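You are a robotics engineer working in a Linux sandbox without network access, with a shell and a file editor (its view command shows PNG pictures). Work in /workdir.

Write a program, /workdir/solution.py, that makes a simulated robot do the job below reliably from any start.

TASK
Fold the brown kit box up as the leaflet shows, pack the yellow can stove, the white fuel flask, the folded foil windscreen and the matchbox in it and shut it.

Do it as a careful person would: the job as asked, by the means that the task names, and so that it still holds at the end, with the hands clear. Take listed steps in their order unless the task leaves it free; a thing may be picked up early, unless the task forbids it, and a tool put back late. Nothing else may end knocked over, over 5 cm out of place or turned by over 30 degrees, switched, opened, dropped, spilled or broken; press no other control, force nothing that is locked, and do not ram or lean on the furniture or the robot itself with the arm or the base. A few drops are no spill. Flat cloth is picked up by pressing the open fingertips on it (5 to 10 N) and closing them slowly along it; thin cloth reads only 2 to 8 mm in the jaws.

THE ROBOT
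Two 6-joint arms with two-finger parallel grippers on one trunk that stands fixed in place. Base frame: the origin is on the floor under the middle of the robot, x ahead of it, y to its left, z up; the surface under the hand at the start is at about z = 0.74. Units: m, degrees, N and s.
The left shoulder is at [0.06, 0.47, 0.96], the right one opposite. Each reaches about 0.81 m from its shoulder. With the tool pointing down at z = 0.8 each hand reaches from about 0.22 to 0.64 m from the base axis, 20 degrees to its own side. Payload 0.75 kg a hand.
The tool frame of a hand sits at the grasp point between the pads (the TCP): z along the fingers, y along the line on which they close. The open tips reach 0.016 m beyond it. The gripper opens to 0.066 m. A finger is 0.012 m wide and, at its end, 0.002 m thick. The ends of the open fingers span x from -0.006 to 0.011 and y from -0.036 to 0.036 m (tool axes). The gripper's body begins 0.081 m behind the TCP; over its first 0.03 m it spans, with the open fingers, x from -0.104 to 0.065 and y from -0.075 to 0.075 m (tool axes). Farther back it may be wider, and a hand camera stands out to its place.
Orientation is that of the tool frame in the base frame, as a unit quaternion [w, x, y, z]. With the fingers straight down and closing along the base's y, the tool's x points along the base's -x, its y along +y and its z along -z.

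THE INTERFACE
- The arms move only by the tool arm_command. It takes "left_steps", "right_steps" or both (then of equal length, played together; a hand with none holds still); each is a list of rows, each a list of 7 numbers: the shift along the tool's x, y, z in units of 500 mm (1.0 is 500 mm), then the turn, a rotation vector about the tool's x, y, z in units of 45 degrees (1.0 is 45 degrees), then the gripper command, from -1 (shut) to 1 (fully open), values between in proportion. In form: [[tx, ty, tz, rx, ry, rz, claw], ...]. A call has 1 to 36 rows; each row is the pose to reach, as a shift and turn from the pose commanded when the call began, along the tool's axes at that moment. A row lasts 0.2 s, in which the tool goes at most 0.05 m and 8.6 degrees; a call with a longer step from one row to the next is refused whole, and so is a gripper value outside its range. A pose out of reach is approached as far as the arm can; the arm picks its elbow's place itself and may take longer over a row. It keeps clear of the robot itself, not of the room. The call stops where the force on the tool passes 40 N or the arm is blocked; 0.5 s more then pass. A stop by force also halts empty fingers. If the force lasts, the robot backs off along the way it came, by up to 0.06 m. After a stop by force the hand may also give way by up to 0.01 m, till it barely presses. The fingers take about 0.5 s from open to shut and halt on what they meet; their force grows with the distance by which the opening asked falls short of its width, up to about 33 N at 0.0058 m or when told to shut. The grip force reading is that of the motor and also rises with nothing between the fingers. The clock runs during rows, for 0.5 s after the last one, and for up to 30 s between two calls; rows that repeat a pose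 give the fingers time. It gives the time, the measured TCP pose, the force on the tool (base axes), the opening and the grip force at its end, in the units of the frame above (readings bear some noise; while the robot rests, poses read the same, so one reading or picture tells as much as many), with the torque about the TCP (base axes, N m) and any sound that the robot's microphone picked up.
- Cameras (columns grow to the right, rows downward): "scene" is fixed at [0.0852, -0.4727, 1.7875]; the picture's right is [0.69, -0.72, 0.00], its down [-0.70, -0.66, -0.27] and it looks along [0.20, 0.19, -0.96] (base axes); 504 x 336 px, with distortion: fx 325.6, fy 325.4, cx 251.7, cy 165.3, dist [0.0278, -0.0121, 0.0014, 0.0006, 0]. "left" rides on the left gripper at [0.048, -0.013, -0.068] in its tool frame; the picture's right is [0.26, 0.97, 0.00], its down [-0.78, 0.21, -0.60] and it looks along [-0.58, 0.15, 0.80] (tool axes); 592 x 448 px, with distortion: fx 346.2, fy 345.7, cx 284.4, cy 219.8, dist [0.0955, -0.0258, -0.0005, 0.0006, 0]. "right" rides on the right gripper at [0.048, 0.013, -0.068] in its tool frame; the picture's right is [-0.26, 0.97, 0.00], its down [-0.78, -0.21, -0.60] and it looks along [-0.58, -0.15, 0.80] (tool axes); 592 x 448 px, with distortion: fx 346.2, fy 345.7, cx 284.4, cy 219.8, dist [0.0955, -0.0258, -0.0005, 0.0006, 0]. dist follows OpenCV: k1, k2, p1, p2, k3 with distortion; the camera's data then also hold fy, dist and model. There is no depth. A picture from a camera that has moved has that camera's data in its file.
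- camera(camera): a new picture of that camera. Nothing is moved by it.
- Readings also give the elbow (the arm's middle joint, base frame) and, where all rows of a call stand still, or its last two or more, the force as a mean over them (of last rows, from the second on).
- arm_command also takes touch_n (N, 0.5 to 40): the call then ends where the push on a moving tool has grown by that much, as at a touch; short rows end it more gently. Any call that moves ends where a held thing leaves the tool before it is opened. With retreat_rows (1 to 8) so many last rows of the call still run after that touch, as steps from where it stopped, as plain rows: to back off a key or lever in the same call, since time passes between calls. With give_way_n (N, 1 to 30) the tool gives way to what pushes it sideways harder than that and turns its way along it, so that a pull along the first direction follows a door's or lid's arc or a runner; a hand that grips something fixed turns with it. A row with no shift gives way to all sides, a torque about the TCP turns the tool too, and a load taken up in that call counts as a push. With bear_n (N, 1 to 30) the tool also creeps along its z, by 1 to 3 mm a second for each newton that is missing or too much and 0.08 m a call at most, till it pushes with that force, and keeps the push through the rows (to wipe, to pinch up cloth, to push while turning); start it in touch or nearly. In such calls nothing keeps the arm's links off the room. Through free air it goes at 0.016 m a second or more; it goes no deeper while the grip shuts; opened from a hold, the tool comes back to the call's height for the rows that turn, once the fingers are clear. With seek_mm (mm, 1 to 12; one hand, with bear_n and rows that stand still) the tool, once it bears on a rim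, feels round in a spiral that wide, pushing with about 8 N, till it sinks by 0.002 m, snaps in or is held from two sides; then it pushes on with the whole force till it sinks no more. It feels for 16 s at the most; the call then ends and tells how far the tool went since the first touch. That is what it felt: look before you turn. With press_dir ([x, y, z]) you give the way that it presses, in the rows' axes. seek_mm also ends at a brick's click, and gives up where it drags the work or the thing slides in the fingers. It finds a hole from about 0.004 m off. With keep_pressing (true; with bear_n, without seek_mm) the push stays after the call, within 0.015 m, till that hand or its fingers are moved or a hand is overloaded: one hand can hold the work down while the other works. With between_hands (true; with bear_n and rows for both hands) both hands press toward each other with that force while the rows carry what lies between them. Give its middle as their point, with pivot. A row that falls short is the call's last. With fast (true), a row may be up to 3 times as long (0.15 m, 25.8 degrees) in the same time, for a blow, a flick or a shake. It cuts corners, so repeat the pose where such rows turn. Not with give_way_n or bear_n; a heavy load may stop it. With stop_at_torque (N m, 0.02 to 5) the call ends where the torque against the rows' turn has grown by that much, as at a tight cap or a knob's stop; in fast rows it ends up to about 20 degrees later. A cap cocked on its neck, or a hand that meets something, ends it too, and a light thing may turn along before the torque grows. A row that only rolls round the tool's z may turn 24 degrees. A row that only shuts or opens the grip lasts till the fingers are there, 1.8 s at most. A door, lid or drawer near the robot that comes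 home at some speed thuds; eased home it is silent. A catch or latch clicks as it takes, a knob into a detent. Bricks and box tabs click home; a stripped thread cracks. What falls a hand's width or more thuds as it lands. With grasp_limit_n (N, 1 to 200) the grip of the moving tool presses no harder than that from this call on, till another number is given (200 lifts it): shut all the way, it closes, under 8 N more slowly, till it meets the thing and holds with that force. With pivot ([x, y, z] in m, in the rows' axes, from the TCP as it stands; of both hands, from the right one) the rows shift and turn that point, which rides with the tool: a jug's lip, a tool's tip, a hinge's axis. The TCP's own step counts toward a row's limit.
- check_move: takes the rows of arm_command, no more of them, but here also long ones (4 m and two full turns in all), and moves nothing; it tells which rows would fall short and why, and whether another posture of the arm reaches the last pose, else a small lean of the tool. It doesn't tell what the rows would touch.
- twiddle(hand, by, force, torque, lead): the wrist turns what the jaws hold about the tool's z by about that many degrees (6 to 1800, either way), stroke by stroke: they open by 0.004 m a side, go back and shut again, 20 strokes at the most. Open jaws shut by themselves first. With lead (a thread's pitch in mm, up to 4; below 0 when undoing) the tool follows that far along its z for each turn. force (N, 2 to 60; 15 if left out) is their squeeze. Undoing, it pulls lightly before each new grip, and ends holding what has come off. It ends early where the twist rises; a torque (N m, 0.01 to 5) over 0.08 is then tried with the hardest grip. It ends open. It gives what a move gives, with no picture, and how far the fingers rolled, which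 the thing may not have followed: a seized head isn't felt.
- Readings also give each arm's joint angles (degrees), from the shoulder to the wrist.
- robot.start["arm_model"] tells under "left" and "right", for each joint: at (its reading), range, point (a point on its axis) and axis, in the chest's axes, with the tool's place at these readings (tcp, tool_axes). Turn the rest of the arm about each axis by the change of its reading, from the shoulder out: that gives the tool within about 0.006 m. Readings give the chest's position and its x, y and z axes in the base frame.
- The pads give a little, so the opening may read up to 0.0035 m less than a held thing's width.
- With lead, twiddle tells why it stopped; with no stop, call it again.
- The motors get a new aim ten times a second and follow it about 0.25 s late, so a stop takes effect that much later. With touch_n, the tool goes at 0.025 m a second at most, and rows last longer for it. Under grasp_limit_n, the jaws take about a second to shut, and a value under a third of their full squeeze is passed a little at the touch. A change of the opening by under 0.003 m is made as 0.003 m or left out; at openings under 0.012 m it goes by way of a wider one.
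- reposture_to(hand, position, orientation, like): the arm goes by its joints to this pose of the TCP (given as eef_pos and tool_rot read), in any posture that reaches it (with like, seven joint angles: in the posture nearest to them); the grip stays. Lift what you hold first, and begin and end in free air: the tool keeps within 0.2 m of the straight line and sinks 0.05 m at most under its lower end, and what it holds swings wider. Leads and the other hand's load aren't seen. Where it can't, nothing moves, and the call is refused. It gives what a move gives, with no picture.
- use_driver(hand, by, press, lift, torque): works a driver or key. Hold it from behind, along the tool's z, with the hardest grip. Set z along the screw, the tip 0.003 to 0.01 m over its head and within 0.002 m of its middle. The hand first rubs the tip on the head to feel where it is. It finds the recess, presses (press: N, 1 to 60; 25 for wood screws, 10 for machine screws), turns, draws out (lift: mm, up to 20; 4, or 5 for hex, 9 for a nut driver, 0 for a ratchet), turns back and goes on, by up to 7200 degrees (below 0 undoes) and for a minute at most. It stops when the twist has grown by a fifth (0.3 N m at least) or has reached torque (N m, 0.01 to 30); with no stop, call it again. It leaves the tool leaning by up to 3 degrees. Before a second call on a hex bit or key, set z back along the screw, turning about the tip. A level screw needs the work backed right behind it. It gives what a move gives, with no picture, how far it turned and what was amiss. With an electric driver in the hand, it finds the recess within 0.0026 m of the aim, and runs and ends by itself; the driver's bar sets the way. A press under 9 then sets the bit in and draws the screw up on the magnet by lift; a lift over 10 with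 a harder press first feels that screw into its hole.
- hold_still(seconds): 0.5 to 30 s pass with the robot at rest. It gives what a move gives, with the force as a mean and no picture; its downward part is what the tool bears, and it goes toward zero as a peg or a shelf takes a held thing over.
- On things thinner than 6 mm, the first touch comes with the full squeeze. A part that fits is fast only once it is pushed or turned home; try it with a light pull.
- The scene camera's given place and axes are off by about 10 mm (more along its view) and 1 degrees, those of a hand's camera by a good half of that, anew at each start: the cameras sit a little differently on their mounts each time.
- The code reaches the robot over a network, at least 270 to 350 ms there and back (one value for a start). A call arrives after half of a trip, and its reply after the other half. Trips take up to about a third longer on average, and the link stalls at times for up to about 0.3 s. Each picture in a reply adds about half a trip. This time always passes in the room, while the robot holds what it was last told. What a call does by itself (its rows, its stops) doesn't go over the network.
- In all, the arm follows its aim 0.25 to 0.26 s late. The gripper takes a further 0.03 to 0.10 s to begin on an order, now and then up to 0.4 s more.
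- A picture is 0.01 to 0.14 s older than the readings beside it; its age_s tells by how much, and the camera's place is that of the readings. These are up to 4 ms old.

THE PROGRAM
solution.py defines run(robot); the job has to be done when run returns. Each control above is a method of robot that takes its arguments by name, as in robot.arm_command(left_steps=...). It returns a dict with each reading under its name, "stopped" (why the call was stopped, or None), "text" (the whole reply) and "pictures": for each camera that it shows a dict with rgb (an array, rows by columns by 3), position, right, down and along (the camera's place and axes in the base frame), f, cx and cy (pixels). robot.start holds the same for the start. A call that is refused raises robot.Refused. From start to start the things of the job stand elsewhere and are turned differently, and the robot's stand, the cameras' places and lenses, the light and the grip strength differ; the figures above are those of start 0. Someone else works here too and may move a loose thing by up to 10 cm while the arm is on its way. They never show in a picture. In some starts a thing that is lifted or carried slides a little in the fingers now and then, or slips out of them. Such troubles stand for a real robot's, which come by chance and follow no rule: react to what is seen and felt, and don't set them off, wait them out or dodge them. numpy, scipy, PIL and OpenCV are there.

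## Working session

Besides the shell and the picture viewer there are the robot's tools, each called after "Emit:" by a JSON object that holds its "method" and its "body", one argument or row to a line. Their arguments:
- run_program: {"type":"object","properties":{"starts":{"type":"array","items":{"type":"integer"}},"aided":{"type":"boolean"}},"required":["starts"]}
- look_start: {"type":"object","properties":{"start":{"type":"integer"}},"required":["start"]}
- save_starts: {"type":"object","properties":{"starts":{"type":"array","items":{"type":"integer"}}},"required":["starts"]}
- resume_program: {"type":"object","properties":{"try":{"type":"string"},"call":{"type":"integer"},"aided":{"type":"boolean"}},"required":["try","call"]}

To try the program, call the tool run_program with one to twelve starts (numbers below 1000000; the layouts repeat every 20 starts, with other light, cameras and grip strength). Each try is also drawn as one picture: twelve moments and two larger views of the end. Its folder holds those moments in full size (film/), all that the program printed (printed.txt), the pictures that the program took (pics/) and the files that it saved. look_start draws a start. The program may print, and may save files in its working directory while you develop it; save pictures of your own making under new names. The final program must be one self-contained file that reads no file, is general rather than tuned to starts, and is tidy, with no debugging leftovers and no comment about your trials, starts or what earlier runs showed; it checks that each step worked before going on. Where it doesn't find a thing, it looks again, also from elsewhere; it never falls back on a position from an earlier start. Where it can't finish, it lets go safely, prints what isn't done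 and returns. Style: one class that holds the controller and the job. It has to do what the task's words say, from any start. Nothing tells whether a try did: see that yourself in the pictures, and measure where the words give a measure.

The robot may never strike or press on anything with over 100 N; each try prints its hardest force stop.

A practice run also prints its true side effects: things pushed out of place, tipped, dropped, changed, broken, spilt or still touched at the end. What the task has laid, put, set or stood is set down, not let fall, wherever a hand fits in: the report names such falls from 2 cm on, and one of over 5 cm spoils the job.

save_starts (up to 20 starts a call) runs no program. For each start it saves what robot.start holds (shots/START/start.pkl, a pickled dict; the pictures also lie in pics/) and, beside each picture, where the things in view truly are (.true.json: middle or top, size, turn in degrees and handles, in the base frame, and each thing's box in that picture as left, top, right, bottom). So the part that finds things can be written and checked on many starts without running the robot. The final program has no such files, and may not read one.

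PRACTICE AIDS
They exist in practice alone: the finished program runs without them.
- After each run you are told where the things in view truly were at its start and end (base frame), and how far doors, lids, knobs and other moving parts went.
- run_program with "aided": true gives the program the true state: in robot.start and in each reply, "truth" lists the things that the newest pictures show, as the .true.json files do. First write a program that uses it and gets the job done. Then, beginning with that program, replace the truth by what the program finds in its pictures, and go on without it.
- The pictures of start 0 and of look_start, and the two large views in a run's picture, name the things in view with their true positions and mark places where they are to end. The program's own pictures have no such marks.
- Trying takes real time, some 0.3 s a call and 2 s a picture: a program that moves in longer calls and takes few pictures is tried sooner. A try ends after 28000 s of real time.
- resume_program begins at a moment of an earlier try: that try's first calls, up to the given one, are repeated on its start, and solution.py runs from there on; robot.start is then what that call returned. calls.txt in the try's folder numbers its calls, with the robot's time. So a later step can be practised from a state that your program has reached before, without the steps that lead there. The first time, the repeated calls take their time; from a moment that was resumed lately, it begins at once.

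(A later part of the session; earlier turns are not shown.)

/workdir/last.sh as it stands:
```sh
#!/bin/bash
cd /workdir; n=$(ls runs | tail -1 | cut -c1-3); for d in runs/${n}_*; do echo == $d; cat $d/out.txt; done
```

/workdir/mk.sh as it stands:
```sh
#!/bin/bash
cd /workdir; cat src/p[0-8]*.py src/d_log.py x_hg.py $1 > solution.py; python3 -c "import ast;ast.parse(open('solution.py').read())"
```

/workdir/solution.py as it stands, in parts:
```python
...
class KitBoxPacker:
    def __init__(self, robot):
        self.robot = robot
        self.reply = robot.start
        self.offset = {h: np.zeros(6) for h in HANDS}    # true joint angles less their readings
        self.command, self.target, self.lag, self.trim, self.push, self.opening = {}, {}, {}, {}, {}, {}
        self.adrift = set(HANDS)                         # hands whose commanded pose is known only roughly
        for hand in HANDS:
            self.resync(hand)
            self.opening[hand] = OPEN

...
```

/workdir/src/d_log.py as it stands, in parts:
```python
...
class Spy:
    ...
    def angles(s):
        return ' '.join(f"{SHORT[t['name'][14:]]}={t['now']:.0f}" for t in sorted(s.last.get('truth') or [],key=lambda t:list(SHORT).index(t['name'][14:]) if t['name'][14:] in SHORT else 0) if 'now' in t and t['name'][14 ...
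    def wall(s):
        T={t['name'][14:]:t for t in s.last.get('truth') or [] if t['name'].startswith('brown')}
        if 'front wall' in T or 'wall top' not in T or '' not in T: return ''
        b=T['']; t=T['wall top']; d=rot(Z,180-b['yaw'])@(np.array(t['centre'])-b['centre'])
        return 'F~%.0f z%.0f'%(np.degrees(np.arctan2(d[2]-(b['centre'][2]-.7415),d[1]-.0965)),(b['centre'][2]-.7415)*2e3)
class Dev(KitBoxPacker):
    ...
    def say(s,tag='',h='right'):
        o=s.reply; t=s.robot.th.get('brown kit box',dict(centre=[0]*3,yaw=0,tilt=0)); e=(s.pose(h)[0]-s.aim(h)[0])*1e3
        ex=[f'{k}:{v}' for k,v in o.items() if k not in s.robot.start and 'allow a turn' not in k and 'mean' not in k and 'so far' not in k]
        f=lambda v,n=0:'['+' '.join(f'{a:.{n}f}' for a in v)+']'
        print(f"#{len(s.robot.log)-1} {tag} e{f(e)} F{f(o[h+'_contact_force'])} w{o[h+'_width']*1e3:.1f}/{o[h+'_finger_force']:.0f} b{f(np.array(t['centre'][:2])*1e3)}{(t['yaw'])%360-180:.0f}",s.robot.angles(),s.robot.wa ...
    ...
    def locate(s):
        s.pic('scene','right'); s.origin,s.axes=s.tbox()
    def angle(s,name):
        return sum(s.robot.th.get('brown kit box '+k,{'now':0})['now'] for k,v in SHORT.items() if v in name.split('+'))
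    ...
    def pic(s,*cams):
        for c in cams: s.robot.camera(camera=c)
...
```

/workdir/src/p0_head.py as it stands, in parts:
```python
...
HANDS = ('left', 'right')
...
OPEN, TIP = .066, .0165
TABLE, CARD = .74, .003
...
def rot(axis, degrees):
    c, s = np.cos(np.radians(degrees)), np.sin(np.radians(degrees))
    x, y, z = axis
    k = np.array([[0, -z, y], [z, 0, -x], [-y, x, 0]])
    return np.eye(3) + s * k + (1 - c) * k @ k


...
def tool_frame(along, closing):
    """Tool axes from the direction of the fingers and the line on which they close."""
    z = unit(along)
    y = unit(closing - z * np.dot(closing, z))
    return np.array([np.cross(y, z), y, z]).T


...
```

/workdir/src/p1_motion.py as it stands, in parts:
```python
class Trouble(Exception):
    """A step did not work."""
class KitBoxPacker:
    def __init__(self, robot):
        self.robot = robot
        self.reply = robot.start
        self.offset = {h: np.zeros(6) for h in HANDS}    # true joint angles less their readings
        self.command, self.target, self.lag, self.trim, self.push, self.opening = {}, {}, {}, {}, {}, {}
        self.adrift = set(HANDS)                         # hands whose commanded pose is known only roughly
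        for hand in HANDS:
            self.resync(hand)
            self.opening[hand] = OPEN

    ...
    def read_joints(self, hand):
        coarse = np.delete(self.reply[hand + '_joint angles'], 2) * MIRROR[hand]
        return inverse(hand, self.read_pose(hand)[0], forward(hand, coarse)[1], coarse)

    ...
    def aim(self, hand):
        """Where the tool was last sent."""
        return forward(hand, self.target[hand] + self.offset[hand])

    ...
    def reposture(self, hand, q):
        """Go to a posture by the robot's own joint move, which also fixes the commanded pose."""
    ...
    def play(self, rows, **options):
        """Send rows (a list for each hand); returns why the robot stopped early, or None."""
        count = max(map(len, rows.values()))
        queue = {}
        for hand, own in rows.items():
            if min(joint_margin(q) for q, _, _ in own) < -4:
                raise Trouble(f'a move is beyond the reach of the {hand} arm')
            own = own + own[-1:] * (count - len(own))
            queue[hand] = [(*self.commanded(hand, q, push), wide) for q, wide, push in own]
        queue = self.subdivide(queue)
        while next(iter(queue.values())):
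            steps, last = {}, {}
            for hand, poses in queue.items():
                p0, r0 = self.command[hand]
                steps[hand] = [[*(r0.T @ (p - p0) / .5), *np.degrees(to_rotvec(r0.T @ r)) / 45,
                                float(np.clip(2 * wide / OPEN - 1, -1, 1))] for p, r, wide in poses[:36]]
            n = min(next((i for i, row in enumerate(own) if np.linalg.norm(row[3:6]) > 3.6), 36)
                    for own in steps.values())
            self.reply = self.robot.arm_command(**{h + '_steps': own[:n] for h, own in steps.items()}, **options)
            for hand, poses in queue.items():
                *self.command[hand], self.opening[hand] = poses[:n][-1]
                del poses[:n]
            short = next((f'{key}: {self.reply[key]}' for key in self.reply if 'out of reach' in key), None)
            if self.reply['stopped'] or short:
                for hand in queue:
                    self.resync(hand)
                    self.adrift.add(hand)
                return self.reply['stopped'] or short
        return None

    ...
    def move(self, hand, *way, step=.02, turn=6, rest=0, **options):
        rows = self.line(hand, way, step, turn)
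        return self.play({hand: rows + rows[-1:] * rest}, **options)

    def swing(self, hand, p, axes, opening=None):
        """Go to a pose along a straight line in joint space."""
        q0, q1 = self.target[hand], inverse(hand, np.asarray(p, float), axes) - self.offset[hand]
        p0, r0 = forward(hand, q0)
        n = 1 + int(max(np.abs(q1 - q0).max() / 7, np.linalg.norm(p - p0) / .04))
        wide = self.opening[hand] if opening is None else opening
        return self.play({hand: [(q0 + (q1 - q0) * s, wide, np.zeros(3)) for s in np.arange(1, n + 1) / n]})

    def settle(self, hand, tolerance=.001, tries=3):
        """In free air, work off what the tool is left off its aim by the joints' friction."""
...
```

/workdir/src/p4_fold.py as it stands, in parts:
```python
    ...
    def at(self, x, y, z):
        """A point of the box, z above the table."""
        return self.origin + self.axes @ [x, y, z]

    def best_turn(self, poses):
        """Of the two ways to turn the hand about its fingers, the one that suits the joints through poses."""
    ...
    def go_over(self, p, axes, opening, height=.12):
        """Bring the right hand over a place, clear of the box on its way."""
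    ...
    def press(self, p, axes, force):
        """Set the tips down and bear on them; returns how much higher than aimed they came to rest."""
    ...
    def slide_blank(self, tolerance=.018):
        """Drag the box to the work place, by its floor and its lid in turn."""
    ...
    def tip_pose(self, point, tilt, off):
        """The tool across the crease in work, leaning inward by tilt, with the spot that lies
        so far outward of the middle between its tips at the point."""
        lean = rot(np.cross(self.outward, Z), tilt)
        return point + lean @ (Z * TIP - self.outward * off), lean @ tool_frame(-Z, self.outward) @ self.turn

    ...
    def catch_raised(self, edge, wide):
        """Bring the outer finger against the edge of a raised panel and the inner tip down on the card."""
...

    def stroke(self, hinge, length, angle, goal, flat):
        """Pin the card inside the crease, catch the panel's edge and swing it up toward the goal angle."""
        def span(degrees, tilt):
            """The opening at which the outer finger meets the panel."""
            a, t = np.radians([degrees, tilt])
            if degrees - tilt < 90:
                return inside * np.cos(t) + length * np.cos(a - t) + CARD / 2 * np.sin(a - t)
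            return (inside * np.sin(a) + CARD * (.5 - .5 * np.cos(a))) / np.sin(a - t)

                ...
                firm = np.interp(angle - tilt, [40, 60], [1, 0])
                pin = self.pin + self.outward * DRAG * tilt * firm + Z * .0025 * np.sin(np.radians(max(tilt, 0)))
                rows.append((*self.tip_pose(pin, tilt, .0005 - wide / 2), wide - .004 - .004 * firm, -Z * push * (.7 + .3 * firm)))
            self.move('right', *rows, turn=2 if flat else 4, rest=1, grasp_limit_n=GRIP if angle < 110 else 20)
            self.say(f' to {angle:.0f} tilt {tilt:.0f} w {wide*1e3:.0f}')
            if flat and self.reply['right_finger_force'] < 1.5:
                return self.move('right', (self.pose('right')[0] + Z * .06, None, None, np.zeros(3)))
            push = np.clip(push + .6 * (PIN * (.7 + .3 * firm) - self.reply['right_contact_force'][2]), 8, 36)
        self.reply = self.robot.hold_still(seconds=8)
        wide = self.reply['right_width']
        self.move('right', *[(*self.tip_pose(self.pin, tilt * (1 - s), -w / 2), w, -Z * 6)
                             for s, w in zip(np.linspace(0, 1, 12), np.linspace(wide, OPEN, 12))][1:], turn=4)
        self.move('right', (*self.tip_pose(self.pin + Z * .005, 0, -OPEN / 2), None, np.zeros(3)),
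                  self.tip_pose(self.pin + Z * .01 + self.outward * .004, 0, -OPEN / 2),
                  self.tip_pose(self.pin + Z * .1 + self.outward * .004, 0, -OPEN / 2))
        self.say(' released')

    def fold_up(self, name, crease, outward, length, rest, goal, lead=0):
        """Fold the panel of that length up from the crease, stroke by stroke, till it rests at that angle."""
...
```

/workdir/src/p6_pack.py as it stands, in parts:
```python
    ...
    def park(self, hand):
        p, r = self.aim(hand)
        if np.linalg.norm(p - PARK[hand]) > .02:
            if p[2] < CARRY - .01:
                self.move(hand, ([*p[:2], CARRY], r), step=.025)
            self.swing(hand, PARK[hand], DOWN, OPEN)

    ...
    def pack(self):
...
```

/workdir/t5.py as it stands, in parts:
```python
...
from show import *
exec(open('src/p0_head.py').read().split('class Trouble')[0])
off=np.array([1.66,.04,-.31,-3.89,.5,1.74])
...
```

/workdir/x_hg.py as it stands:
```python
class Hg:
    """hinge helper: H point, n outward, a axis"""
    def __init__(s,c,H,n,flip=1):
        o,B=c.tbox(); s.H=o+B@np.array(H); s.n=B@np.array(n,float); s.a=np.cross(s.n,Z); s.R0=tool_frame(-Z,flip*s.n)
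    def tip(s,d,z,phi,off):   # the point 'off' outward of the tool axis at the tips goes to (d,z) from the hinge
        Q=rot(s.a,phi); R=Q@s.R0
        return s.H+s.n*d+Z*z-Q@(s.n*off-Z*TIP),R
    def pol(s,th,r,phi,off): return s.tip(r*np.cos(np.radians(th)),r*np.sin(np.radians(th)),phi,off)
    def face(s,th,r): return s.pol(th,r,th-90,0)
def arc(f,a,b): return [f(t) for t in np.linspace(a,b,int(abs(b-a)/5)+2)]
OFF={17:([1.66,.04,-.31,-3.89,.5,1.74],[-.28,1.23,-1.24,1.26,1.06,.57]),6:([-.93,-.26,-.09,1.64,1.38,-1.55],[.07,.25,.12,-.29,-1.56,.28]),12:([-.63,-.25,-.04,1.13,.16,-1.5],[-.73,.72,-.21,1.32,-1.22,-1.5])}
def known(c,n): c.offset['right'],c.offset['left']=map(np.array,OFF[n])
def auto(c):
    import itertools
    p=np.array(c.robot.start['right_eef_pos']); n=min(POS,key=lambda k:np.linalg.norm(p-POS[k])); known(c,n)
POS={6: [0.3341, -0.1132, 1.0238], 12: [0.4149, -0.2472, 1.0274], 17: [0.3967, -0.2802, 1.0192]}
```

Emit:
{"method": "resume_program", "body": {
  "try": "080_start17",
  "call": 1127,
  "aided": true
}}

```text
start 17: the program ran to its end; ended at 2309 s after 46 calls; force stops 0; side effects: kit box flap is still touched; picture: runs/082_start17/film.png
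truly, at the start (base frame, m): brown kit box middle [0.409, -0.329, 0.741], turned -179.0 degrees; yellow can stove middle [0.402, -0.044, 0.772], turned 110.0 degrees; brown kit box inside top [0.409, -0.331, 0.743], turned -179.0 degrees; white fuel flask middle [0.473, 0.025, 0.761], turned 110.0 degrees; folded foil windscreen middle [0.553, 0.054, 0.758], turned 110.0 degrees; matchbox middle [0.373, 0.036, 0.757], turned -160.0 degrees; brown kit box front wall middle [0.407, -0.206, 0.741], turned to -0.0 degrees (shut 90.0, open 0.0); brown kit box wall top middle [0.406, -0.176, 0.741], turned to -0.0 degrees (shut 90.0, open 0.0); brown kit box right side middle [0.286, -0.331, 0.741], turned to 0.0 degrees (shut 90.0, open 0.0); brown kit box inner wall middle [0.405, -0.146, 0.741], turned to -0.0 degrees (shut 90.0, open 0.0); brown kit box right front ear middle [0.284, -0.209, 0.741], turned to -0.0 degrees (shut 90.0, open 0.0); brown kit box left side middle [0.532, -0.326, 0.741], turned to 0.0 degrees (shut 90.0, open 0.0); brown kit box left front ear middle [0.53, -0.204, 0.741], turned to -0.0 degrees (shut 90.0, open 0.0); brown kit box back wall middle [0.412, -0.452, 0.741], turned to -0.0 degrees (shut 90.0, open 0.0); brown kit box right back ear middle [0.289, -0.454, 0.741], turned to 0.0 degrees (shut 90.0, open 0.0); brown kit box left back ear middle [0.535, -0.449, 0.741], turned to 0.0 degrees (shut 90.0, open 0.0)
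truly, at the end (base frame, m): brown kit box middle [0.383, -0.273, 0.741], turned -179.0 degrees; yellow can stove middle [0.317, -0.284, 0.766], turned -166.0 degrees; brown kit box inside top [0.383, -0.274, 0.743], turned -179.0 degrees; white fuel flask middle [0.415, -0.297, 0.755], turned -164.0 degrees; folded foil windscreen middle [0.413, -0.23, 0.752], turned -178.0 degrees; matchbox middle [0.326, -0.235, 0.751], turned -178.0 degrees; brown kit box lid flap middle [0.387, -0.517, 0.924], turned to 65.1 degrees (shut 90.0, open 0.0); brown kit box right lid wing middle [0.296, -0.46, 0.845], turned to 96.0 degrees (shut 90.0, open 0.0); brown kit box lid middle [0.386, -0.474, 0.83], turned to 38.1 degrees (shut 90.0, open 0.0); brown kit box left lid wing middle [0.475, -0.458, 0.845], turned to 97.2 degrees (shut 90.0, open 0.0); brown kit box right back ear middle [0.317, -0.364, 0.768], turned to 94.4 degrees (shut 90.0, open 0.0); brown kit box back wall middle [0.385, -0.395, 0.749], turned to 16.0 degrees (shut 90.0, open 0.0); brown kit box left back ear middle [0.452, -0.363, 0.769], turned to 94.1 degrees (shut 90.0, open 0.0); brown kit box right side middle [0.286, -0.274, 0.768], turned to 89.3 degrees (shut 90.0, open 0.0); brown kit box left side middle [0.48, -0.271, 0.768], turned to 88.8 degrees (shut 90.0, open 0.0); brown kit box wall top middle [0.382, -0.179, 0.795], turned to 82.1 degrees (shut 90.0, open 0.0)
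truly, parts that move: brown kit box front wall turns from 90 (shut) to 0 (open) degrees: -0 at the start, -0 to 89.5 on the way, 89.5 at the end; brown kit box wall top turns from 90 (shut) to 0 (open) degrees: -0 at the start, -0 to 82.1 on the way, 82.1 at the end; brown kit box right side turns from 90 (shut) to 0 (open) degrees: 0 at the start, 0 to 89.4 on the way, 89.3 at the end; brown kit box inner wall turns from 90 (shut) to 0 (open) degrees: -0 at the start, -0 to 97 on the way, 97 at the end; brown kit box right front ear turns from 90 (shut) to 0 (open) degrees: -0 at the start, -0 to 89.6 on the way, 89.6 at the end; brown kit box left side turns from 90 (shut) to 0 (open) degrees: 0 at the start, 0 to 88.8 on the way, 88.8 at the end; brown kit box left front ear turns from 90 (shut) to 0 (open) degrees: -0 at the start, -0 to 89.9 on the way, 89.9 at the end; brown kit box back wall turns from 90 (shut) to 0 (open) degrees: -0 at the start, -0.3 to 19.1 on the way, 16 at the end
```

```bash
cd /workdir && ./last.sh
```

```text
== runs/082_start17
#7 behind e[-2 -1 -3] F[5 -6 -5] w0.0/0 b[383 -273]1 F=90 T=82 I=97 SR=89 eRF=90 eRB=82 L=20 wL=97 wR=96 fl=70   
#9 44 44 e[-0 -2 -2] F[6 -5 -2] w0.0/0 b[383 -273]1 L=65   
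#11 90 54 e[0 -2 -4] F[0 -1 4] w0.0/0 b[383 -273]1 SL=89 eRB=164 L=92 wR=106   
#14 forked e[1 0 -2] F[-7 -6 0] w49.9/0 b[383 -273]1 eRB=159 L=96 fl=73   
#17 tucked e[-1 -0 -5] F[7 7 -1] w31.1/0 b[383 -273]1 eRB=94 eLB=94 B=19   
#21 left off e[-1 -1 -4] F[5 4 -2] w31.1/0 b[383 -273]1    
#23 65 e[-0 -1 -2] F[-6 -7 1] w31.1/0 b[383 -273]1    
#25 74 e[-0 -0 -2] F[-6 -7 2] w31.1/0 b[383 -273]1    
#27 78 e[-1 -0 -2] F[-5 -8 2] w31.1/0 b[383 -273]1    
#29 82 e[0 -0 -2] F[-6 -8 2] w31.1/0 b[383 -273]1    
#31 level e[-2 -1 -5] F[7 7 -4] w40.0/0 b[383 -272]1    
#33 down e[-1 -1 -2] F[1 0 3] w16.1/0 b[383 -272]1 L=49   
#35 pressed e[-8 -6 -13] F[1 1 3] w16.1/0 b[383 -272]1 wR=96   
#39 off e[-0 -0 -3] F[2 0 -5] w16.1/0 b[383 -272]1    
#41 parked e[0 1 -2] F[8 1 1] w65.8/0 b[383 -273]1 B=16 L=38 fl=66 F~93 z-1  
#43 30 e[-2 0 -2] F[2 2 -0] w65.8/0 b[383 -273]1  F~93 z-1  
#46 end e[-2 -0 -1] F[0 0 0] w65.8/0 b[383 -273]1 T=82 SR=89 SL=89 eRB=94 eLB=94 B=16 L=38 wL=97 wR=96 fl=65 F~93 z-1  
```

```bash
cd /workdir && cat > src/p5_front.py <<'E'

    # ------------------------------------------------------------------ the rolled front wall
    def overfold_front(self, goal=120):
        """Push the front wall past upright, against the ears, so that it comes to rest steeper."""
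        self.locate()
        self.outward = self.axes[:, 1]
        start = self.angle('F')
        reach = .0595 * np.cos(np.radians(start)) + CARD / 2 * np.sin(np.radians(start))
        inside = min(OPEN - .0005 - reach, .045)
        edge = self.at(0, .0965 + reach, 0)
        self.turn = np.eye(3)
        self.turn = self.best_turn([self.tip_pose(edge, t, 0) for t in range(0, 56, 6)])
        self.go_over(*self.tip_pose(edge + self.outward * .007, 0, (reach + inside) / 2), reach + inside)
        self.catch_raised(edge, reach + inside)

        def row(tilt, squeeze):
            a, t = np.radians([np.interp(tilt, [0, 50], [start, goal]), tilt])
            wide = min(inside * np.cos(t) + .0595 * np.cos(a - t) + CARD / 2 * (1 - np.sin(t)), OPEN)
            return *self.tip_pose(self.pin + Z * .0025 * np.sin(t), tilt, .0005 - wide / 2), wide - squeeze, -Z * 18

        self.move('right', *[row(t, .004) for t in range(0, 51, 2)], turn=3, rest=1, grasp_limit_n=20)
        self.say('overfolded')
        self.wait(10)
        self.move('right', *[row(t, 0) for t in range(50, -1, -2)], turn=4)
        self.unpin(.12)
        self.say('released')

    def square_side(self, side):
        """Set a side wall upright again."""
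        self.locate()
        start, hinge = self.angle('SL' if side > 0 else 'SR'), self.at(side * .0965, -.01, CARD / 2)

        def pose(degrees, height=.03):
            r = self.axes @ rot(Y, side * (90 - degrees))
            return hinge + r @ [0, 0, height + TIP], r @ tool_frame(-Z, X) @ turn

        turn = np.eye(3)
        turn = self.best_turn([pose(start), pose(98)])
        self.go_over(*pose(start, .08), .04)
        self.move('right', pose(start, .08), pose(start))
        self.move('right', (None, None, 0), grasp_limit_n=15, rest=2)
        self.move('right', *[pose(a) for a in np.linspace(start, 97, 5)], pose(97), pose(90))
        self.move('right', (None, None, .03), rest=1)
        self.move('right', pose(90, .1))
        self.say('squared')

    def apex(self, front, top):
        """The crease between the wall top and the inner wall, in the box's y and z."""
        f, t = np.radians([front, front + top])
        return np.array([.0965 + .053 * np.cos(f) + .0065 * np.cos(t), CARD / 2 + .053 * np.sin(f) + .0065 * np.sin(t)])

    def roll_over(self):
        """One finger behind the front wall, the other on the inner wall: squeeze the two together over the ears."""
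        self.locate()
        self.outward = self.axes[:, 1]
        start, slope = self.angle('F'), self.angle('F+T+I')

        def pose(front, slope, up=0):
            s, c = np.sin(np.radians(slope)), np.cos(np.radians(slope))
            y, z = self.apex(front, np.interp(slope, [200, 270], [0, 90])) + .043 * np.array([c, s]) + CARD / 2 * np.array([s, -c])
            wide = max(.0995 + .0595 * np.cos(np.radians(front)) - y, 0)
            return *self.tip_pose(self.at(0, y, z + up), 0, -wide / 2), wide

        self.turn = np.eye(3)
        self.turn = self.best_turn([pose(start, slope)[:2]])
        self.go_over(*pose(start, slope, .02), height=.15)
        self.move('right', pose(start, slope, .02))
        self.settle('right')
        slopes = np.r_[np.linspace(slope, 185, 4), np.linspace(188, 270, 28)]
        for part in np.array_split(slopes, 8):
            self.move('right', *[pose(np.interp(s, [187, 196, 208, 227, 240], [start, 75, 82, 88, 90]), s) for s in part],
                      step=.005, rest=1, grasp_limit_n=200)
            self.say(f'roll {part[-1]:.0f}')
        self.move('right', (None, None, 0), rest=3)
        self.say('squeezed')
        self.wait(12)
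        self.move('right', (None, None, .04), rest=2)
        self.move('right', (self.aim('right')[0] + Z * .1,))
        self.say('rolled')

    def latch_front(self):
        """Bear on the wall top with one finger while the other sweeps the inner wall home;
        returns whether both tabs clicked."""
        self.locate()
        wide, start, top = .044, self.angle('F'), self.angle('T')

        def pose(front, top, twist, lean, tilt, up):
            y, z = self.apex(front, top)
            r = self.axes @ rot(Z, -twist) @ rot(Y, lean) @ rot(X, tilt)
            return self.at(-.02, y + CARD, z + CARD / 2 + up) + r @ [wide / 2, .0025, TIP], r @ tool_frame(-Z, -X)

        self.go_over(*pose(start, top, 30, -2, 0, .03), wide, height=.14)
        self.move('right', pose(start, top, 30, -2, 0, .012))
        self.settle('right')
        up = self.press(*pose(start, top, 30, -2, 0, 0), 10)
        self.say(f'on {up*1e3:.0f}')
        clicks = self.clicks
        for *angles, force in (((start + 90) / 2, top, 30, -2, 0, 14), (91, top, 30, 0, 0, 16), (90, 45, 30, 30, 12, 10),
                               (90, 55, 20, 30, 12, 10), (90, 58, 15, 30, 12, 10), (90, 60, 11, 30, 12, 12),
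                               (90, 62, 8, 30, 12, 14), (90, 75, 8, 30, 12, 22), (90, 90, 8, 30, 12, 27),
                               (90, 90, 8, 30, 12, 32)):
            stopped = self.move('right', (*pose(*angles, up), None, -Z * force), step=.003, turn=3, rest=2)
            self.say(f'{angles} {force}')
            if stopped or self.clicks - clicks >= 2:
                break
        self.move('right', (None, None, None, np.zeros(3)), pose(90, 90, 50, 10, 0, .006), pose(90, 90, 50, 0, 0, .012),
                  pose(90, 90, 50, 0, 0, .1))
        self.say('latched?')
        return self.clicks - clicks >= 2

    def fold_front(self):
        self.fold_up('T+I', (0, .156), Y, .05, 90, 178)
        self.fold_up('F', (0, .0965), Y, .0595, 42, 102, lead=2)
        for _ in range(4):
            self.slide_blank()
            if self.angle('F') < 63:
                self.overfold_front()
            for side in (1, -1):
                self.locate()
                if self.angle('SL' if side > 0 else 'SR') < 86:
                    self.square_side(side)
            self.slide_blank()
            if self.angle('T') < 25:
                self.roll_over()
            if self.latch_front():
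                return
        raise Trouble('the tabs of the front wall are not in their slots')
E
cat > src/p7_lid.py <<'E'

    # ------------------------------------------------------------------ the lid
    def on_lid(self, back, lid, along=.1825, out=0):
        """A point so far along the lid and off its outer face, with the back wall and the lid at these angles."""
        b, f = np.radians([back, back + lid])
        return self.at(0, -.0965 - .053 * np.cos(b) - along * np.cos(f) - out * np.sin(f),
                       CARD / 2 + .053 * np.sin(b) + along * np.sin(f) - out * np.cos(f))

    def shift_box(self, goal):
        """Slide the box by its front wall."""
        self.locate()
        spot, r = np.array([0, .0933, .034 + TIP]), tool_frame(-Z, Y)
        r = r @ self.best_turn([(self.at(*spot), self.axes @ r), (goal + spot, r)])
        self.go_over(self.at(*spot), self.axes @ r, .034)
        self.move('right', (self.at(*spot), self.axes @ r))
        self.move('right', (None, None, 0), grasp_limit_n=12, rest=3)
        self.move('right', (goal + spot, r, None, -Z * 3), step=.012, rest=1)
        self.move('right', (None, None, .034, np.zeros(3)), rest=2)
        self.move('right', (goal + spot + Z * .08,))
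        self.say('shifted')

    def hold_pose(self, back=0):
        """The left hand round the near side wall, leaning toward its own shoulder."""
        r = self.axes @ rot(X, -47)
        return self.at(-.0965, .05, .038) + r[:, 2] * (TIP + back), r @ tool_frame(-Z, X)

    def hold_box(self):
        self.locate()
        p, r = self.hold_pose(.07)
        self.swing('left', p + Z * .04, r, .05)
        self.move('left', (p, r))
        self.settle('left')
        self.move('left', self.hold_pose(), step=.01, rest=1)
        self.move('left', (None, None, 0), grasp_limit_n=200, rest=3)
        self.move('left', (None, None, None, -Z * 10), rest=1)
        self.say('holding', 'left')

    def let_box_go(self):
        self.move('left', (None, None, .03, np.zeros(3)), rest=2)
        self.move('left', (self.aim('left')[0] + Z * .02,), (self.hold_pose(.05)[0] + Z * .04,), step=.008)
        self.park('left')

    def raise_back(self):
        """Lift the lid by its flap till the back wall stands, and let it sink to where it stays."""
        self.locate()
        flap = self.angle('fl')

        def pose(total, height=.024):
            back = np.interp(total, [0, 40, 128], [0, 26, 88])
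            r = self.axes @ rot(X, -min(total + flap - 90, 48))
            return self.on_lid(back, total - back) + r[:, 2] * (height + TIP), r @ tool_frame(-Z, Y) @ turn

        turn = np.eye(3)
        turn = self.best_turn([pose(a) for a in range(0, 129, 16)])
        self.go_over(*pose(0, .07), .04)
        self.move('right', pose(0, .07), pose(0))
        self.move('right', (None, None, 0), grasp_limit_n=12, rest=3)
        for part in np.array_split(np.arange(4, 129, 4), 3):
            self.move('right', *[pose(a) for a in part], step=.012, rest=1)
            self.pic('scene'); self.say(f'raised {part[-1]}')
        self.wait(10)
        self.move('right', *[pose(a) for a in np.arange(128, 63, -4)], step=.012)
        self.move('right', (None, None, .03), rest=2)
        self.move('right', pose(64, .08), (pose(64, .08)[0] + Z * .04,))
        self.pic('scene'); self.say('released')

    def shut_lid(self):
        """Push the lid over from behind, tuck the flap with the other finger and press it home."""
        self.locate()
        self.outward = -self.axes[:, 1]
        back, lid = self.angle('B'), self.angle('L')

        def pose(back, lid, tilt=-42, wide=0, along=.157, out=.003):
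            return *self.tip_pose(self.on_lid(back, lid, along, out), tilt, wide / 2), wide

        self.turn = np.eye(3)
        self.turn = self.best_turn([pose(*a)[:2] for a in ((back, lid), (90, 54), (90, 54, 5), (90, 82, 33))])
        p, r, _ = pose(back, lid, along=.2, out=.05)
        self.swing('right', [*p[:2], TABLE + .3], r, 0)
        self.move('right', (p, r), pose(back, lid, along=.11, out=.03))
        self.pic('scene'); self.say('behind')
        self.move('right', *[pose(back + (90 - back) * s, lid + (40 - lid) * s, along=.11 + .025 * s) for s in np.linspace(0, 1, 10)], step=.012)
        self.pic('scene'); self.say('B up')
        self.move('right', pose(90, 47, along=.146), pose(90, 54), step=.012)
        self.pic('scene'); self.say('54')
        self.move('right', *[pose(90, 54, -42, w) for w in np.linspace(0, .05, 8)],
                  *[pose(90, 54, t, .05) for t in range(-40, 7, 5)], rest=1)
        self.move('right', *[pose(90, 54, 5, w) for w in np.linspace(.05, .03, 7)], rest=2, grasp_limit_n=5)
        self.pic('scene', 'right'); self.say('tucked')
        self.let_box_go()
        self.pic('scene'); self.say('left off')
        for a in (65, 74, 78, 82):
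            self.move('right', pose(90, a, a - 49, .03), step=.008, rest=1)
            self.pic('scene'); self.say(f'{a}')
        self.move('right', *[pose(90, 82, t, w) for t, w in zip(np.linspace(33, 0, 8), np.linspace(.032, .04, 8))], rest=1)
        self.pic('scene'); self.say('level')
        self.move('right', *[pose(90, 82, -3, w) for w in np.linspace(.04, .016, 5)], pose(90, 90, -3, .016), step=.006, rest=1)
        self.pic('scene'); self.say('down')
        self.wait(15)
        self.move('right', (None, None, None, np.zeros(3)), (self.aim('right')[0] + Z * .1,), step=.005)
        self.pic('scene', 'right'); self.say('off')
E
python3 - <<'E'
s=open('src/p4_fold.py').read()
old=s[s.index("        self.move('right', (*self.tip_pose(self.pin + Z * .005, 0, -OPEN / 2), None"):s.index("        self.say(' released')")]
s=s.replace(old,"        self.unpin(.1)\n")
s=s.replace("    def stroke(","""    def unpin(self, height):
        self.move('right', (*self.tip_pose(self.pin + Z * .005, 0, -OPEN / 2), OPEN, np.zeros(3)),
                  *[self.tip_pose(self.pin + Z * up + self.outward * .004, 0, -OPEN / 2) for up in (.01, height)])

    def stroke(""")
s=s.replace("self.reply = self.robot.hold_still(seconds=8)","self.wait(8)")
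open('src/p4_fold.py','w').write(s)
s=open('src/p1_motion.py').read()
s=s.replace("            for hand, poses in queue.items():\n                *self.command","            self.clicks += str(self.reply.get('heard')).count('click')\n            for hand, poses in queue.items():\n                *self.command")
s+="""
    def wait(self, seconds):
        self.reply = self.robot.hold_still(seconds=seconds)
        self.clicks += str(self.reply.get('heard')).count('click')
"""
open('src/p1_motion.py','w').write(s)
s=open('src/p0_head.py').read()
s=s.replace("        for hand in HANDS:\n            self.resync","        self.clicks = 0\n        for hand in HANDS:\n            self.resync")
open('src/p0_head.py','w').write(s)
E
cat > e21.py <<'E'
def job(c):
    known(c,17); c.tips=lambda t:None
    for h in HANDS: c.reposture(h,c.read_joints(h))
    c.fold_up('fl',(0,-.332),-Y,.0455,66,123)
    c.fold_up('wL',(.092,-.255),X,.0425,68,126)
    c.fold_up('wR',(-.092,-.255),-X,.0425,68,126)
    c.park('left'); c.pic('scene','left'); c.pack(); c.say('PACKED')
    c.shift_box(np.array([.37,-.272,TABLE])); c.park('right'); c.hold_box(); c.raise_back(); c.shut_lid(); c.park('right')
    for i in range(2): c.pic('scene'); c.say('parked'); c.wait(30)
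    c.pic('scene','right'); c.robot.shown={}; c.say('end')
E
./mk.sh e21.py
```

```text
(no output)
```

Emit:
{"method": "resume_program", "body": {
  "try": "072_start17",
  "call": 704,
  "aided": true
}}

```text
start 17: the program crashed; ended at 1337 s after 5 calls; force stops 0; side effects: none; picture: runs/083_start17/film.png
truly, at the start (base frame, m): brown kit box middle [0.409, -0.329, 0.741], turned -179.0 degrees; yellow can stove middle [0.402, -0.044, 0.772], turned 110.0 degrees; brown kit box inside top [0.409, -0.331, 0.743], turned -179.0 degrees; white fuel flask middle [0.473, 0.025, 0.761], turned 110.0 degrees; folded foil windscreen middle [0.553, 0.054, 0.758], turned 110.0 degrees; matchbox middle [0.373, 0.036, 0.757], turned -160.0 degrees; brown kit box front wall middle [0.407, -0.206, 0.741], turned to -0.0 degrees (shut 90.0, open 0.0); brown kit box wall top middle [0.406, -0.176, 0.741], turned to -0.0 degrees (shut 90.0, open 0.0); brown kit box right side middle [0.286, -0.331, 0.741], turned to 0.0 degrees (shut 90.0, open 0.0); brown kit box inner wall middle [0.405, -0.146, 0.741], turned to -0.0 degrees (shut 90.0, open 0.0); brown kit box right front ear middle [0.284, -0.209, 0.741], turned to -0.0 degrees (shut 90.0, open 0.0); brown kit box left side middle [0.532, -0.326, 0.741], turned to 0.0 degrees (shut 90.0, open 0.0); brown kit box left front ear middle [0.53, -0.204, 0.741], turned to -0.0 degrees (shut 90.0, open 0.0); brown kit box back wall middle [0.412, -0.452, 0.741], turned to -0.0 degrees (shut 90.0, open 0.0); brown kit box right back ear middle [0.289, -0.454, 0.741], turned to 0.0 degrees (shut 90.0, open 0.0); brown kit box left back ear middle [0.535, -0.449, 0.741], turned to 0.0 degrees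 (shut 90.0, open 0.0)
truly, at the end (base frame, m): brown kit box middle [0.439, -0.383, 0.742], turned 179.0 degrees; yellow can stove middle [0.402, -0.044, 0.772], turned 110.0 degrees; brown kit box inside top [0.439, -0.385, 0.743], turned 179.0 degrees; white fuel flask middle [0.473, 0.025, 0.761], turned 110.0 degrees; folded foil windscreen middle [0.553, 0.054, 0.758], turned 110.0 degrees; matchbox middle [0.373, 0.036, 0.757], turned -160.0 degrees; brown kit box lid flap middle [0.432, -0.738, 0.742], turned to 0.8 degrees (shut 90.0, open 0.0); brown kit box lid middle [0.434, -0.624, 0.741], turned to 0.0 degrees (shut 90.0, open 0.0); brown kit box right lid wing middle [0.321, -0.626, 0.742], turned to 0.7 degrees (shut 90.0, open 0.0); brown kit box left lid wing middle [0.547, -0.63, 0.742], turned to 0.7 degrees (shut 90.0, open 0.0); green camp t-shirt middle [0.663, -0.71, 0.775], its own corners (two of the hem, then the upper outer ends) [[0.742, -0.715, 0.742], [0.666, -0.733, 0.741], [0.649, -0.611, 0.741], [0.722, -0.783, 0.743]], the middle of its top edge [0.584, -0.65, 0.743], 17% lying open; brown kit box back wall middle [0.436, -0.506, 0.742], turned to -0.0 degrees (shut 90.0, open 0.0); brown kit box right back ear middle [0.369, -0.48, 0.768], turned to 80.8 degrees (shut 90.0, open 0.0); brown kit box left back ear middle [0.505, -0.482, 0.768], turned to 80.8 degrees (shut 90.0, open 0.0); kit goods board middle [0.468, 0.023, 0.75], turned 110.0 degrees; brown kit box right side middle [0.342, -0.381, 0.768], turned to 89.2 degrees (shut 90.0, open 0.0)
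truly, parts that move: brown kit box front wall turns from 90 (shut) to 0 (open) degrees: -0 at the start, -0 to 89.5 on the way, 89.5 at the end; brown kit box wall top turns from 90 (shut) to 0 (open) degrees: -0 at the start, -0 to 88.2 on the way, 88.2 at the end; brown kit box right side turns from 90 (shut) to 0 (open) degrees: 0 at the start, 0 to 89.2 on the way, 89.2 at the end; brown kit box inner wall turns from 90 (shut) to 0 (open) degrees: -0 at the start, -0 to 91.1 on the way, 91.1 at the end; brown kit box right front ear turns from 90 (shut) to 0 (open) degrees: -0 at the start, -0 to -0 on the way, -0 at the end; brown kit box left side turns from 90 (shut) to 0 (open) degrees: 0 at the start, 0 to 89.2 on the way, 89.2 at the end; brown kit box left front ear turns from 90 (shut) to 0 (open) degrees: -0 at the start, -0 to -0 on the way, -0 at the end; brown kit box back wall turns from 90 (shut) to 0 (open) degrees: -0 at the start, -0 to -0 on the way, -0 at the end
Traceback (most recent call last):
  File "solution.py", line 891, in run
    try: job(c)
         ~~~^^^
  File "solution.py", line 912, in job
    c.fold_up('fl',(0,-.332),-Y,.0455,66,123)
    ~~~~~~~~~^^^^^^^^^^^^^^^^^^^^^^^^^^^^^^^^
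  File "solution.py", line 429, in fold_up
    self.stroke(self.at(*crease, 0), length, max(angle, 0) + lead, goal, angle < 7 and not lead)
    ~~~~~~~~~~~^^^^^^^^^^^^^^^^^^^^^^^^^^^^^^^^^^^^^^^^^^^^^^^^^^^^^^^^^^^^^^^^^^^^^^^^^^^^^^^^^
  File "solution.py", line 380, in stroke
    self.go_over(*self.tip_pose(edge + self.outward * .007, 0, wide / 2), wide)
    ~~~~~~~~~~~~^^^^^^^^^^^^^^^^^^^^^^^^^^^^^^^^^^^^^^^^^^^^^^^^^^^^^^^^^^^^^^^
  File "solution.py", line 276, in go_over
    self.swing('right', [*p[:2], max(p[2], TABLE + height)], axes, opening)
    ~~~~~~~~~~^^^^^^^^^^^^^^^^^^^^^^^^^^^^^^^^^^^^^^^^^^^^^^^^^^^^^^^^^^^^^
  File "solution.py", line 235, in swing
    return self.play({hand: [(q0 + (q1 - q0) * s, wide, np.zeros(3)) for s in np.arange(1, n + 1) / n]})
           ~~~~~~~~~^^^^^^^^^^^^^^^^^^^^^^^^^^^^^^^^^^^^^^^^^^^^^^^^^^^^^^^^^^^^^^^^^^^^^^^^^^^^^^^^^^^^
  File "solution.py", line 199, in play
    self.clicks += str(self.reply.get('heard')).count('click')
    ^^^^^^^^^^^
AttributeError: 'Dev' object has no attribute 'clicks'
```

```bash
cd /workdir && ./last.sh | grep -v "  to \|gripped\| set \|down e.*w6" | cut -c1-170
```

```text
== runs/083_start17
```

```bash
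cd /workdir && python3 - <<'E'
s=open('src/p0_head.py').read()
print(s.count('clicks'))
s=s.replace("        self.adrift = set(HANDS) ","        self.clicks = 0\n        self.adrift = set(HANDS) ") if 'clicks' not in s else s
open('src/p0_head.py','w').write(s)
E
grep -n clicks src/*.py; ./mk.sh e21.py; grep -n "clicks" solution.py
```

```text
0
src/p1_motion.py:93:            self.clicks += str(self.reply.get('heard')).count('click')
src/p1_motion.py:146:        self.clicks += str(self.reply.get('heard')).count('click')
src/p5_front.py:97:        clicks = self.clicks
src/p5_front.py:104:            if stopped or self.clicks - clicks >= 2:
src/p5_front.py:109:        return self.clicks - clicks >= 2
199:            self.clicks += str(self.reply.get('heard')).count('click')
252:        self.clicks += str(self.reply.get('heard')).count('click')
549:        clicks = self.clicks
556:            if stopped or self.clicks - clicks >= 2:
561:        return self.clicks - clicks >= 2
```

```bash
cd /workdir && tail -16 src/p0_head.py; ls -la src; wc -l solution.py
```

```text
def joint_margin(q):
    return np.minimum(q - Q_LOW, Q_HIGH - q).min(-1)


def gravity_sag(hand, q):
    """How far the joints hang below their command."""
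    _, axes, points, joint_axes = links(hand, q)
    masses = [((points[1] + points[2]) / 2, .8, 1), ((points[2] + points[3]) / 2, .9, 2),
              (points[3] + axes[:, 2] * .09, .9, 5)]
    torque = np.array([sum(joint_axes[j] @ np.cross(c - points[j], -9.8 * m * Z)
                           for c, m, last in masses if j <= last) for j in range(6)])
    return torque * [0, .08, .15, .7, .25, 0]


total 68
drwxr-xr-x 2 agent agent  4096 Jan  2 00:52 .
drwxr-xr-x 9 agent agent  4096 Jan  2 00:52 ..
-rw-r--r-- 1 agent agent  4954 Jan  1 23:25 d_log.py
-rw-r--r-- 1 agent agent  4309 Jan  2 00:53 p0_head.py
-rw-r--r-- 1 agent agent  7664 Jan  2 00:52 p1_motion.py
-rw-r--r-- 1 agent agent 11077 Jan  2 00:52 p4_fold.py
-rw-r--r-- 1 agent agent  6402 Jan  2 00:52 p5_front.py
-rw-r--r-- 1 agent agent  7328 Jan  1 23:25 p6_pack.py
-rw-r--r-- 1 agent agent  5393 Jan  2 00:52 p7_lid.py
918 solution.py
```

```bash
cd /workdir && sed -i 's/^        self.adrift = set(HANDS) /        self.clicks = 0\n        self.adrift = set(HANDS) /' src/p1_motion.py && ./mk.sh e21.py && grep -c "clicks = 0" solution.py
```

```text
1
```

Emit:
{"method": "resume_program", "body": {
  "try": "072_start17",
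  "call": 704,
  "aided": true
}}

```text
start 17: the program ran to its end; ended at 2141 s after 377 calls; force stops 5, the hardest at 42 N; side effects: none; picture: runs/084_start17/film.png
truly, at the start (base frame, m): brown kit box middle [0.409, -0.329, 0.741], turned -179.0 degrees; yellow can stove middle [0.402, -0.044, 0.772], turned 110.0 degrees; brown kit box inside top [0.409, -0.331, 0.743], turned -179.0 degrees; white fuel flask middle [0.473, 0.025, 0.761], turned 110.0 degrees; folded foil windscreen middle [0.553, 0.054, 0.758], turned 110.0 degrees; matchbox middle [0.373, 0.036, 0.757], turned -160.0 degrees; brown kit box front wall middle [0.407, -0.206, 0.741], turned to -0.0 degrees (shut 90.0, open 0.0); brown kit box wall top middle [0.406, -0.176, 0.741], turned to -0.0 degrees (shut 90.0, open 0.0); brown kit box right side middle [0.286, -0.331, 0.741], turned to 0.0 degrees (shut 90.0, open 0.0); brown kit box inner wall middle [0.405, -0.146, 0.741], turned to -0.0 degrees (shut 90.0, open 0.0); brown kit box right front ear middle [0.284, -0.209, 0.741], turned to -0.0 degrees (shut 90.0, open 0.0); brown kit box left side middle [0.532, -0.326, 0.741], turned to 0.0 degrees (shut 90.0, open 0.0); brown kit box left front ear middle [0.53, -0.204, 0.741], turned to -0.0 degrees (shut 90.0, open 0.0); brown kit box back wall middle [0.412, -0.452, 0.741], turned to -0.0 degrees (shut 90.0, open 0.0); brown kit box right back ear middle [0.289, -0.454, 0.741], turned to 0.0 degrees (shut 90.0, open 0.0); brown kit box left back ear middle [0.535, -0.449, 0.741], turned to 0.0 degrees (shut 90.0, open 0.0)
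truly, at the end (base frame, m): brown kit box middle [0.401, -0.198, 0.741], turned -166.0 degrees; yellow can stove middle [0.344, -0.246, 0.766], turned -130.0 degrees; brown kit box inside top [0.402, -0.2, 0.743], turned -166.0 degrees; white fuel flask middle [0.439, -0.227, 0.755], turned -155.0 degrees; folded foil windscreen middle [0.425, -0.167, 0.752], turned -170.0 degrees; matchbox middle [0.339, -0.184, 0.751], turned -167.0 degrees; brown kit box right lid wing middle [0.317, -0.325, 0.876], turned to 17.9 degrees (shut 90.0, open 0.0); brown kit box lid middle [0.428, -0.304, 0.874], turned to 47.6 degrees (shut 90.0, open 0.0); brown kit box lid flap middle [0.419, -0.271, 0.979], turned to 35.8 degrees (shut 90.0, open 0.0); brown kit box right back ear middle [0.357, -0.309, 0.771], turned to 83.3 degrees (shut 90.0, open 0.0); brown kit box back wall middle [0.428, -0.307, 0.763], turned to 54.0 degrees (shut 90.0, open 0.0); brown kit box right side middle [0.305, -0.222, 0.768], turned to 84.2 degrees (shut 90.0, open 0.0); brown kit box left side middle [0.497, -0.174, 0.768], turned to 84.2 degrees (shut 90.0, open 0.0); kit goods board middle [0.467, 0.026, 0.75], turned 109.0 degrees; brown kit box inner wall middle [0.38, -0.115, 0.798], turned to 74.3 degrees (shut 90.0, open 0.0); box leaflet middle [0.719, -0.344, 0.873], turned -87.0 degrees
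truly, parts that move: brown kit box front wall turns from 90 (shut) to 0 (open) degrees: -0 at the start, -0 to 89.5 on the way, 70.7 at the end; brown kit box wall top turns from 90 (shut) to 0 (open) degrees: -0 at the start, -0 to 88.2 on the way, 36 at the end; brown kit box right side turns from 90 (shut) to 0 (open) degrees: 0 at the start, 0 to 89.4 on the way, 84.2 at the end; brown kit box inner wall turns from 90 (shut) to 0 (open) degrees: -0 at the start, -0 to 107.6 on the way, 74.3 at the end; brown kit box right front ear turns from 90 (shut) to 0 (open) degrees: -0 at the start, -0 to -0 on the way, -0 at the end; brown kit box left side turns from 90 (shut) to 0 (open) degrees: 0 at the start, 0 to 89.2 on the way, 84.2 at the end; brown kit box left front ear turns from 90 (shut) to 0 (open) degrees: -0 at the start, -0 to -0 on the way, -0 at the end; brown kit box back wall turns from 90 (shut) to 0 (open) degrees: -0 at the start, -0.1 to 96.2 on the way, 54 at the end
```

```bash
cd /workdir && ./last.sh | grep -v "  to \|gripped\| set \|down e.*w6" | cut -c1-170
```

```text
== runs/084_start17
#40  released e[-0 1 -6] F[1 -0 -4] w65.5/0 b[435 -366]-2 fl=33   
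#57  released e[0 1 -5] F[0 -0 -5] w66.0/0 b[435 -361]-2 fl=73   
#66 slid e[-1 5 0] F[6 4 3] w0.0/7 b[421 -379]0 T=88 I=91 F~94 z-1  
#92  released e[-1 -1 -7] F[1 -2 -5] w63.7/0 b[416 -376]-2 wL=20   
#110  released e[-2 -1 -5] F[1 -0 -5] w66.0/0 b[399 -371]-5 wL=34   
#120 slid e[-5 -0 -0] F[-12 5 16] w0.0/0 b[421 -386]0    
#138  released e[-2 -1 -7] F[0 -0 -4] w66.0/0 b[417 -385]-1 wL=73   
#163  released e[-1 0 -0] F[0 0 -5] w65.8/0 b[420 -384]0 wR=20   
#181  released e[-1 -0 -2] F[0 0 -5] w66.0/0 b[423 -382]0 wR=70   
#302 PACKED e[-1 -0 -3] F[1 -0 -6] w52.0/0 b[423 -381]1    
#311 shifted e[1 -0 -3] F[1 0 -5] w33.8/0 b[374 -276]1 T=85 I=94   
#321 holding e[0 0 -0] F[2 -4 12] w1.8/33 b[376 -276]1    
#328 raised 44 e[-0 1 -1] F[-1 -1 -6] w2.3/14 b[377 -275]1 B=23 L=23 fl=70 F~94 z1  
#330 raised 88 e[-1 -1 -1] F[-8 -7 -2] w2.3/14 b[377 -275]1 T=83 I=96 eLB=87 B=59 L=30 fl=50 F~94 z-1  
#332 raised 128 e[-2 0 -0] F[-9 -10 -0] w2.3/14 b[377 -275]1 eLB=90 B=90 L=38 fl=12   
#337 released e[-0 0 -1] F[0 1 -4] w30.1/0 b[377 -275]1 eRB=85 eLB=85 B=41 L=18 fl=46 F~94 z-1  
#342 behind e[-1 -1 -1] F[1 -2 4] w0.0/26 b[377 -275]1  F~94 z-1  
#344 B up e[-0 -2 -1] F[0 -2 3] w0.0/26 b[377 -275]1 L=39 F~94 z-1  
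#346 54 e[18 -24 8] F[-9 -22 17] w0.0/26 b[394 -259]8 T=81 I=98 L=40 wR=68 fl=43 F~93 z-1  
#350 tucked e[0 0 0] F[7 4 3] w45.8/0 b[416 -249]10 T=75 I=104 wR=65 fl=38 F~93 z5  stopped in r stopped in row 6 (right hand):the force on the tool passed its limit at 4
#354 left off e[-0 0 -1] F[4 2 1] w46.0/0 b[415 -241]10 fl=36 F~93 z-1  
#356 65 e[0 0 0] F[1 2 4] w31.3/0 b[414 -232]11 T=74 I=105 F~93 z-1  stopped in r stopped in row 10 (right hand):the force on the tool passed its limit at 40 N (the readi
#358 74 e[0 0 0] F[6 7 4] w29.9/0 b[418 -223]12 T=73 I=106 F~93 z3  stopped in r stopped in row 8 (right hand):the force on the tool passed its limit at 42 N (the reading
#360 78 e[0 0 0] F[8 7 -0] w30.4/0 b[416 -202]14 T=71 I=108 F~94 z-1  stopped in r stopped in row 8 (right hand):the force on the tool passed its limit at 41 N (the readi
#362 82 e[19 2 28] F[2 -3 16] w29.4/0 b[416 -202]14 I=66 B=96 L=69 wL=10 wR=9   
#364 level e[5 -1 9] F[7 5 -2] w39.1/0 b[402 -195]14 F=78 I=68 SR=81   
#366 down e[3 7 25] F[-7 -4 25] w15.2/0 b[402 -195]14 F=76 I=70 L=71 wL=7 wR=7   
#370 off e[2 2 9] F[1 1 -5] w15.4/0 b[401 -198]14 F=71 T=36 I=74 SR=84 B=76 L=61 wL=19 wR=18   
#372 parked e[1 -0 4] F[7 1 0] w65.5/0 b[401 -198]14 SL=84 eRB=83 B=54 L=48   
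#374 parked e[-2 -1 5] F[3 0 0] w65.5/0 b[401 -198]14    
#377 end e[-2 -2 5] F[2 -1 -1] w65.5/0 b[401 -198]14 I=74 SR=84 SL=84 eRB=83 B=54 L=48 wR=18 fl=36   
```

```bash
cd /workdir
sed -i "s/c.fold_up('wL',(.092,-.255),X,.0425,68,126)/c.fold_up('wL',(.092,-.255),X,.0425,90,170)/; s/c.fold_up('wR',(-.092,-.255),-X,.0425,68,126)/c.fold_up('wR',(-.092,-.255),-X,.0425,90,170)/" e21.py && ./mk.sh e21.py; sed -n 755,764p runs/084_start17/calls.txt
```

```text
755 1426.5 s arm_command
756 1428.3 s arm_command
757 1430.4 s arm_command
758 1432.6 s arm_command
759 1441.5 s hold_still
760 1444.5 s arm_command
761 1447.0 s arm_command
762 1447.4 s camera
763 1447.9 s camera
764 1450.8 s arm_command
```

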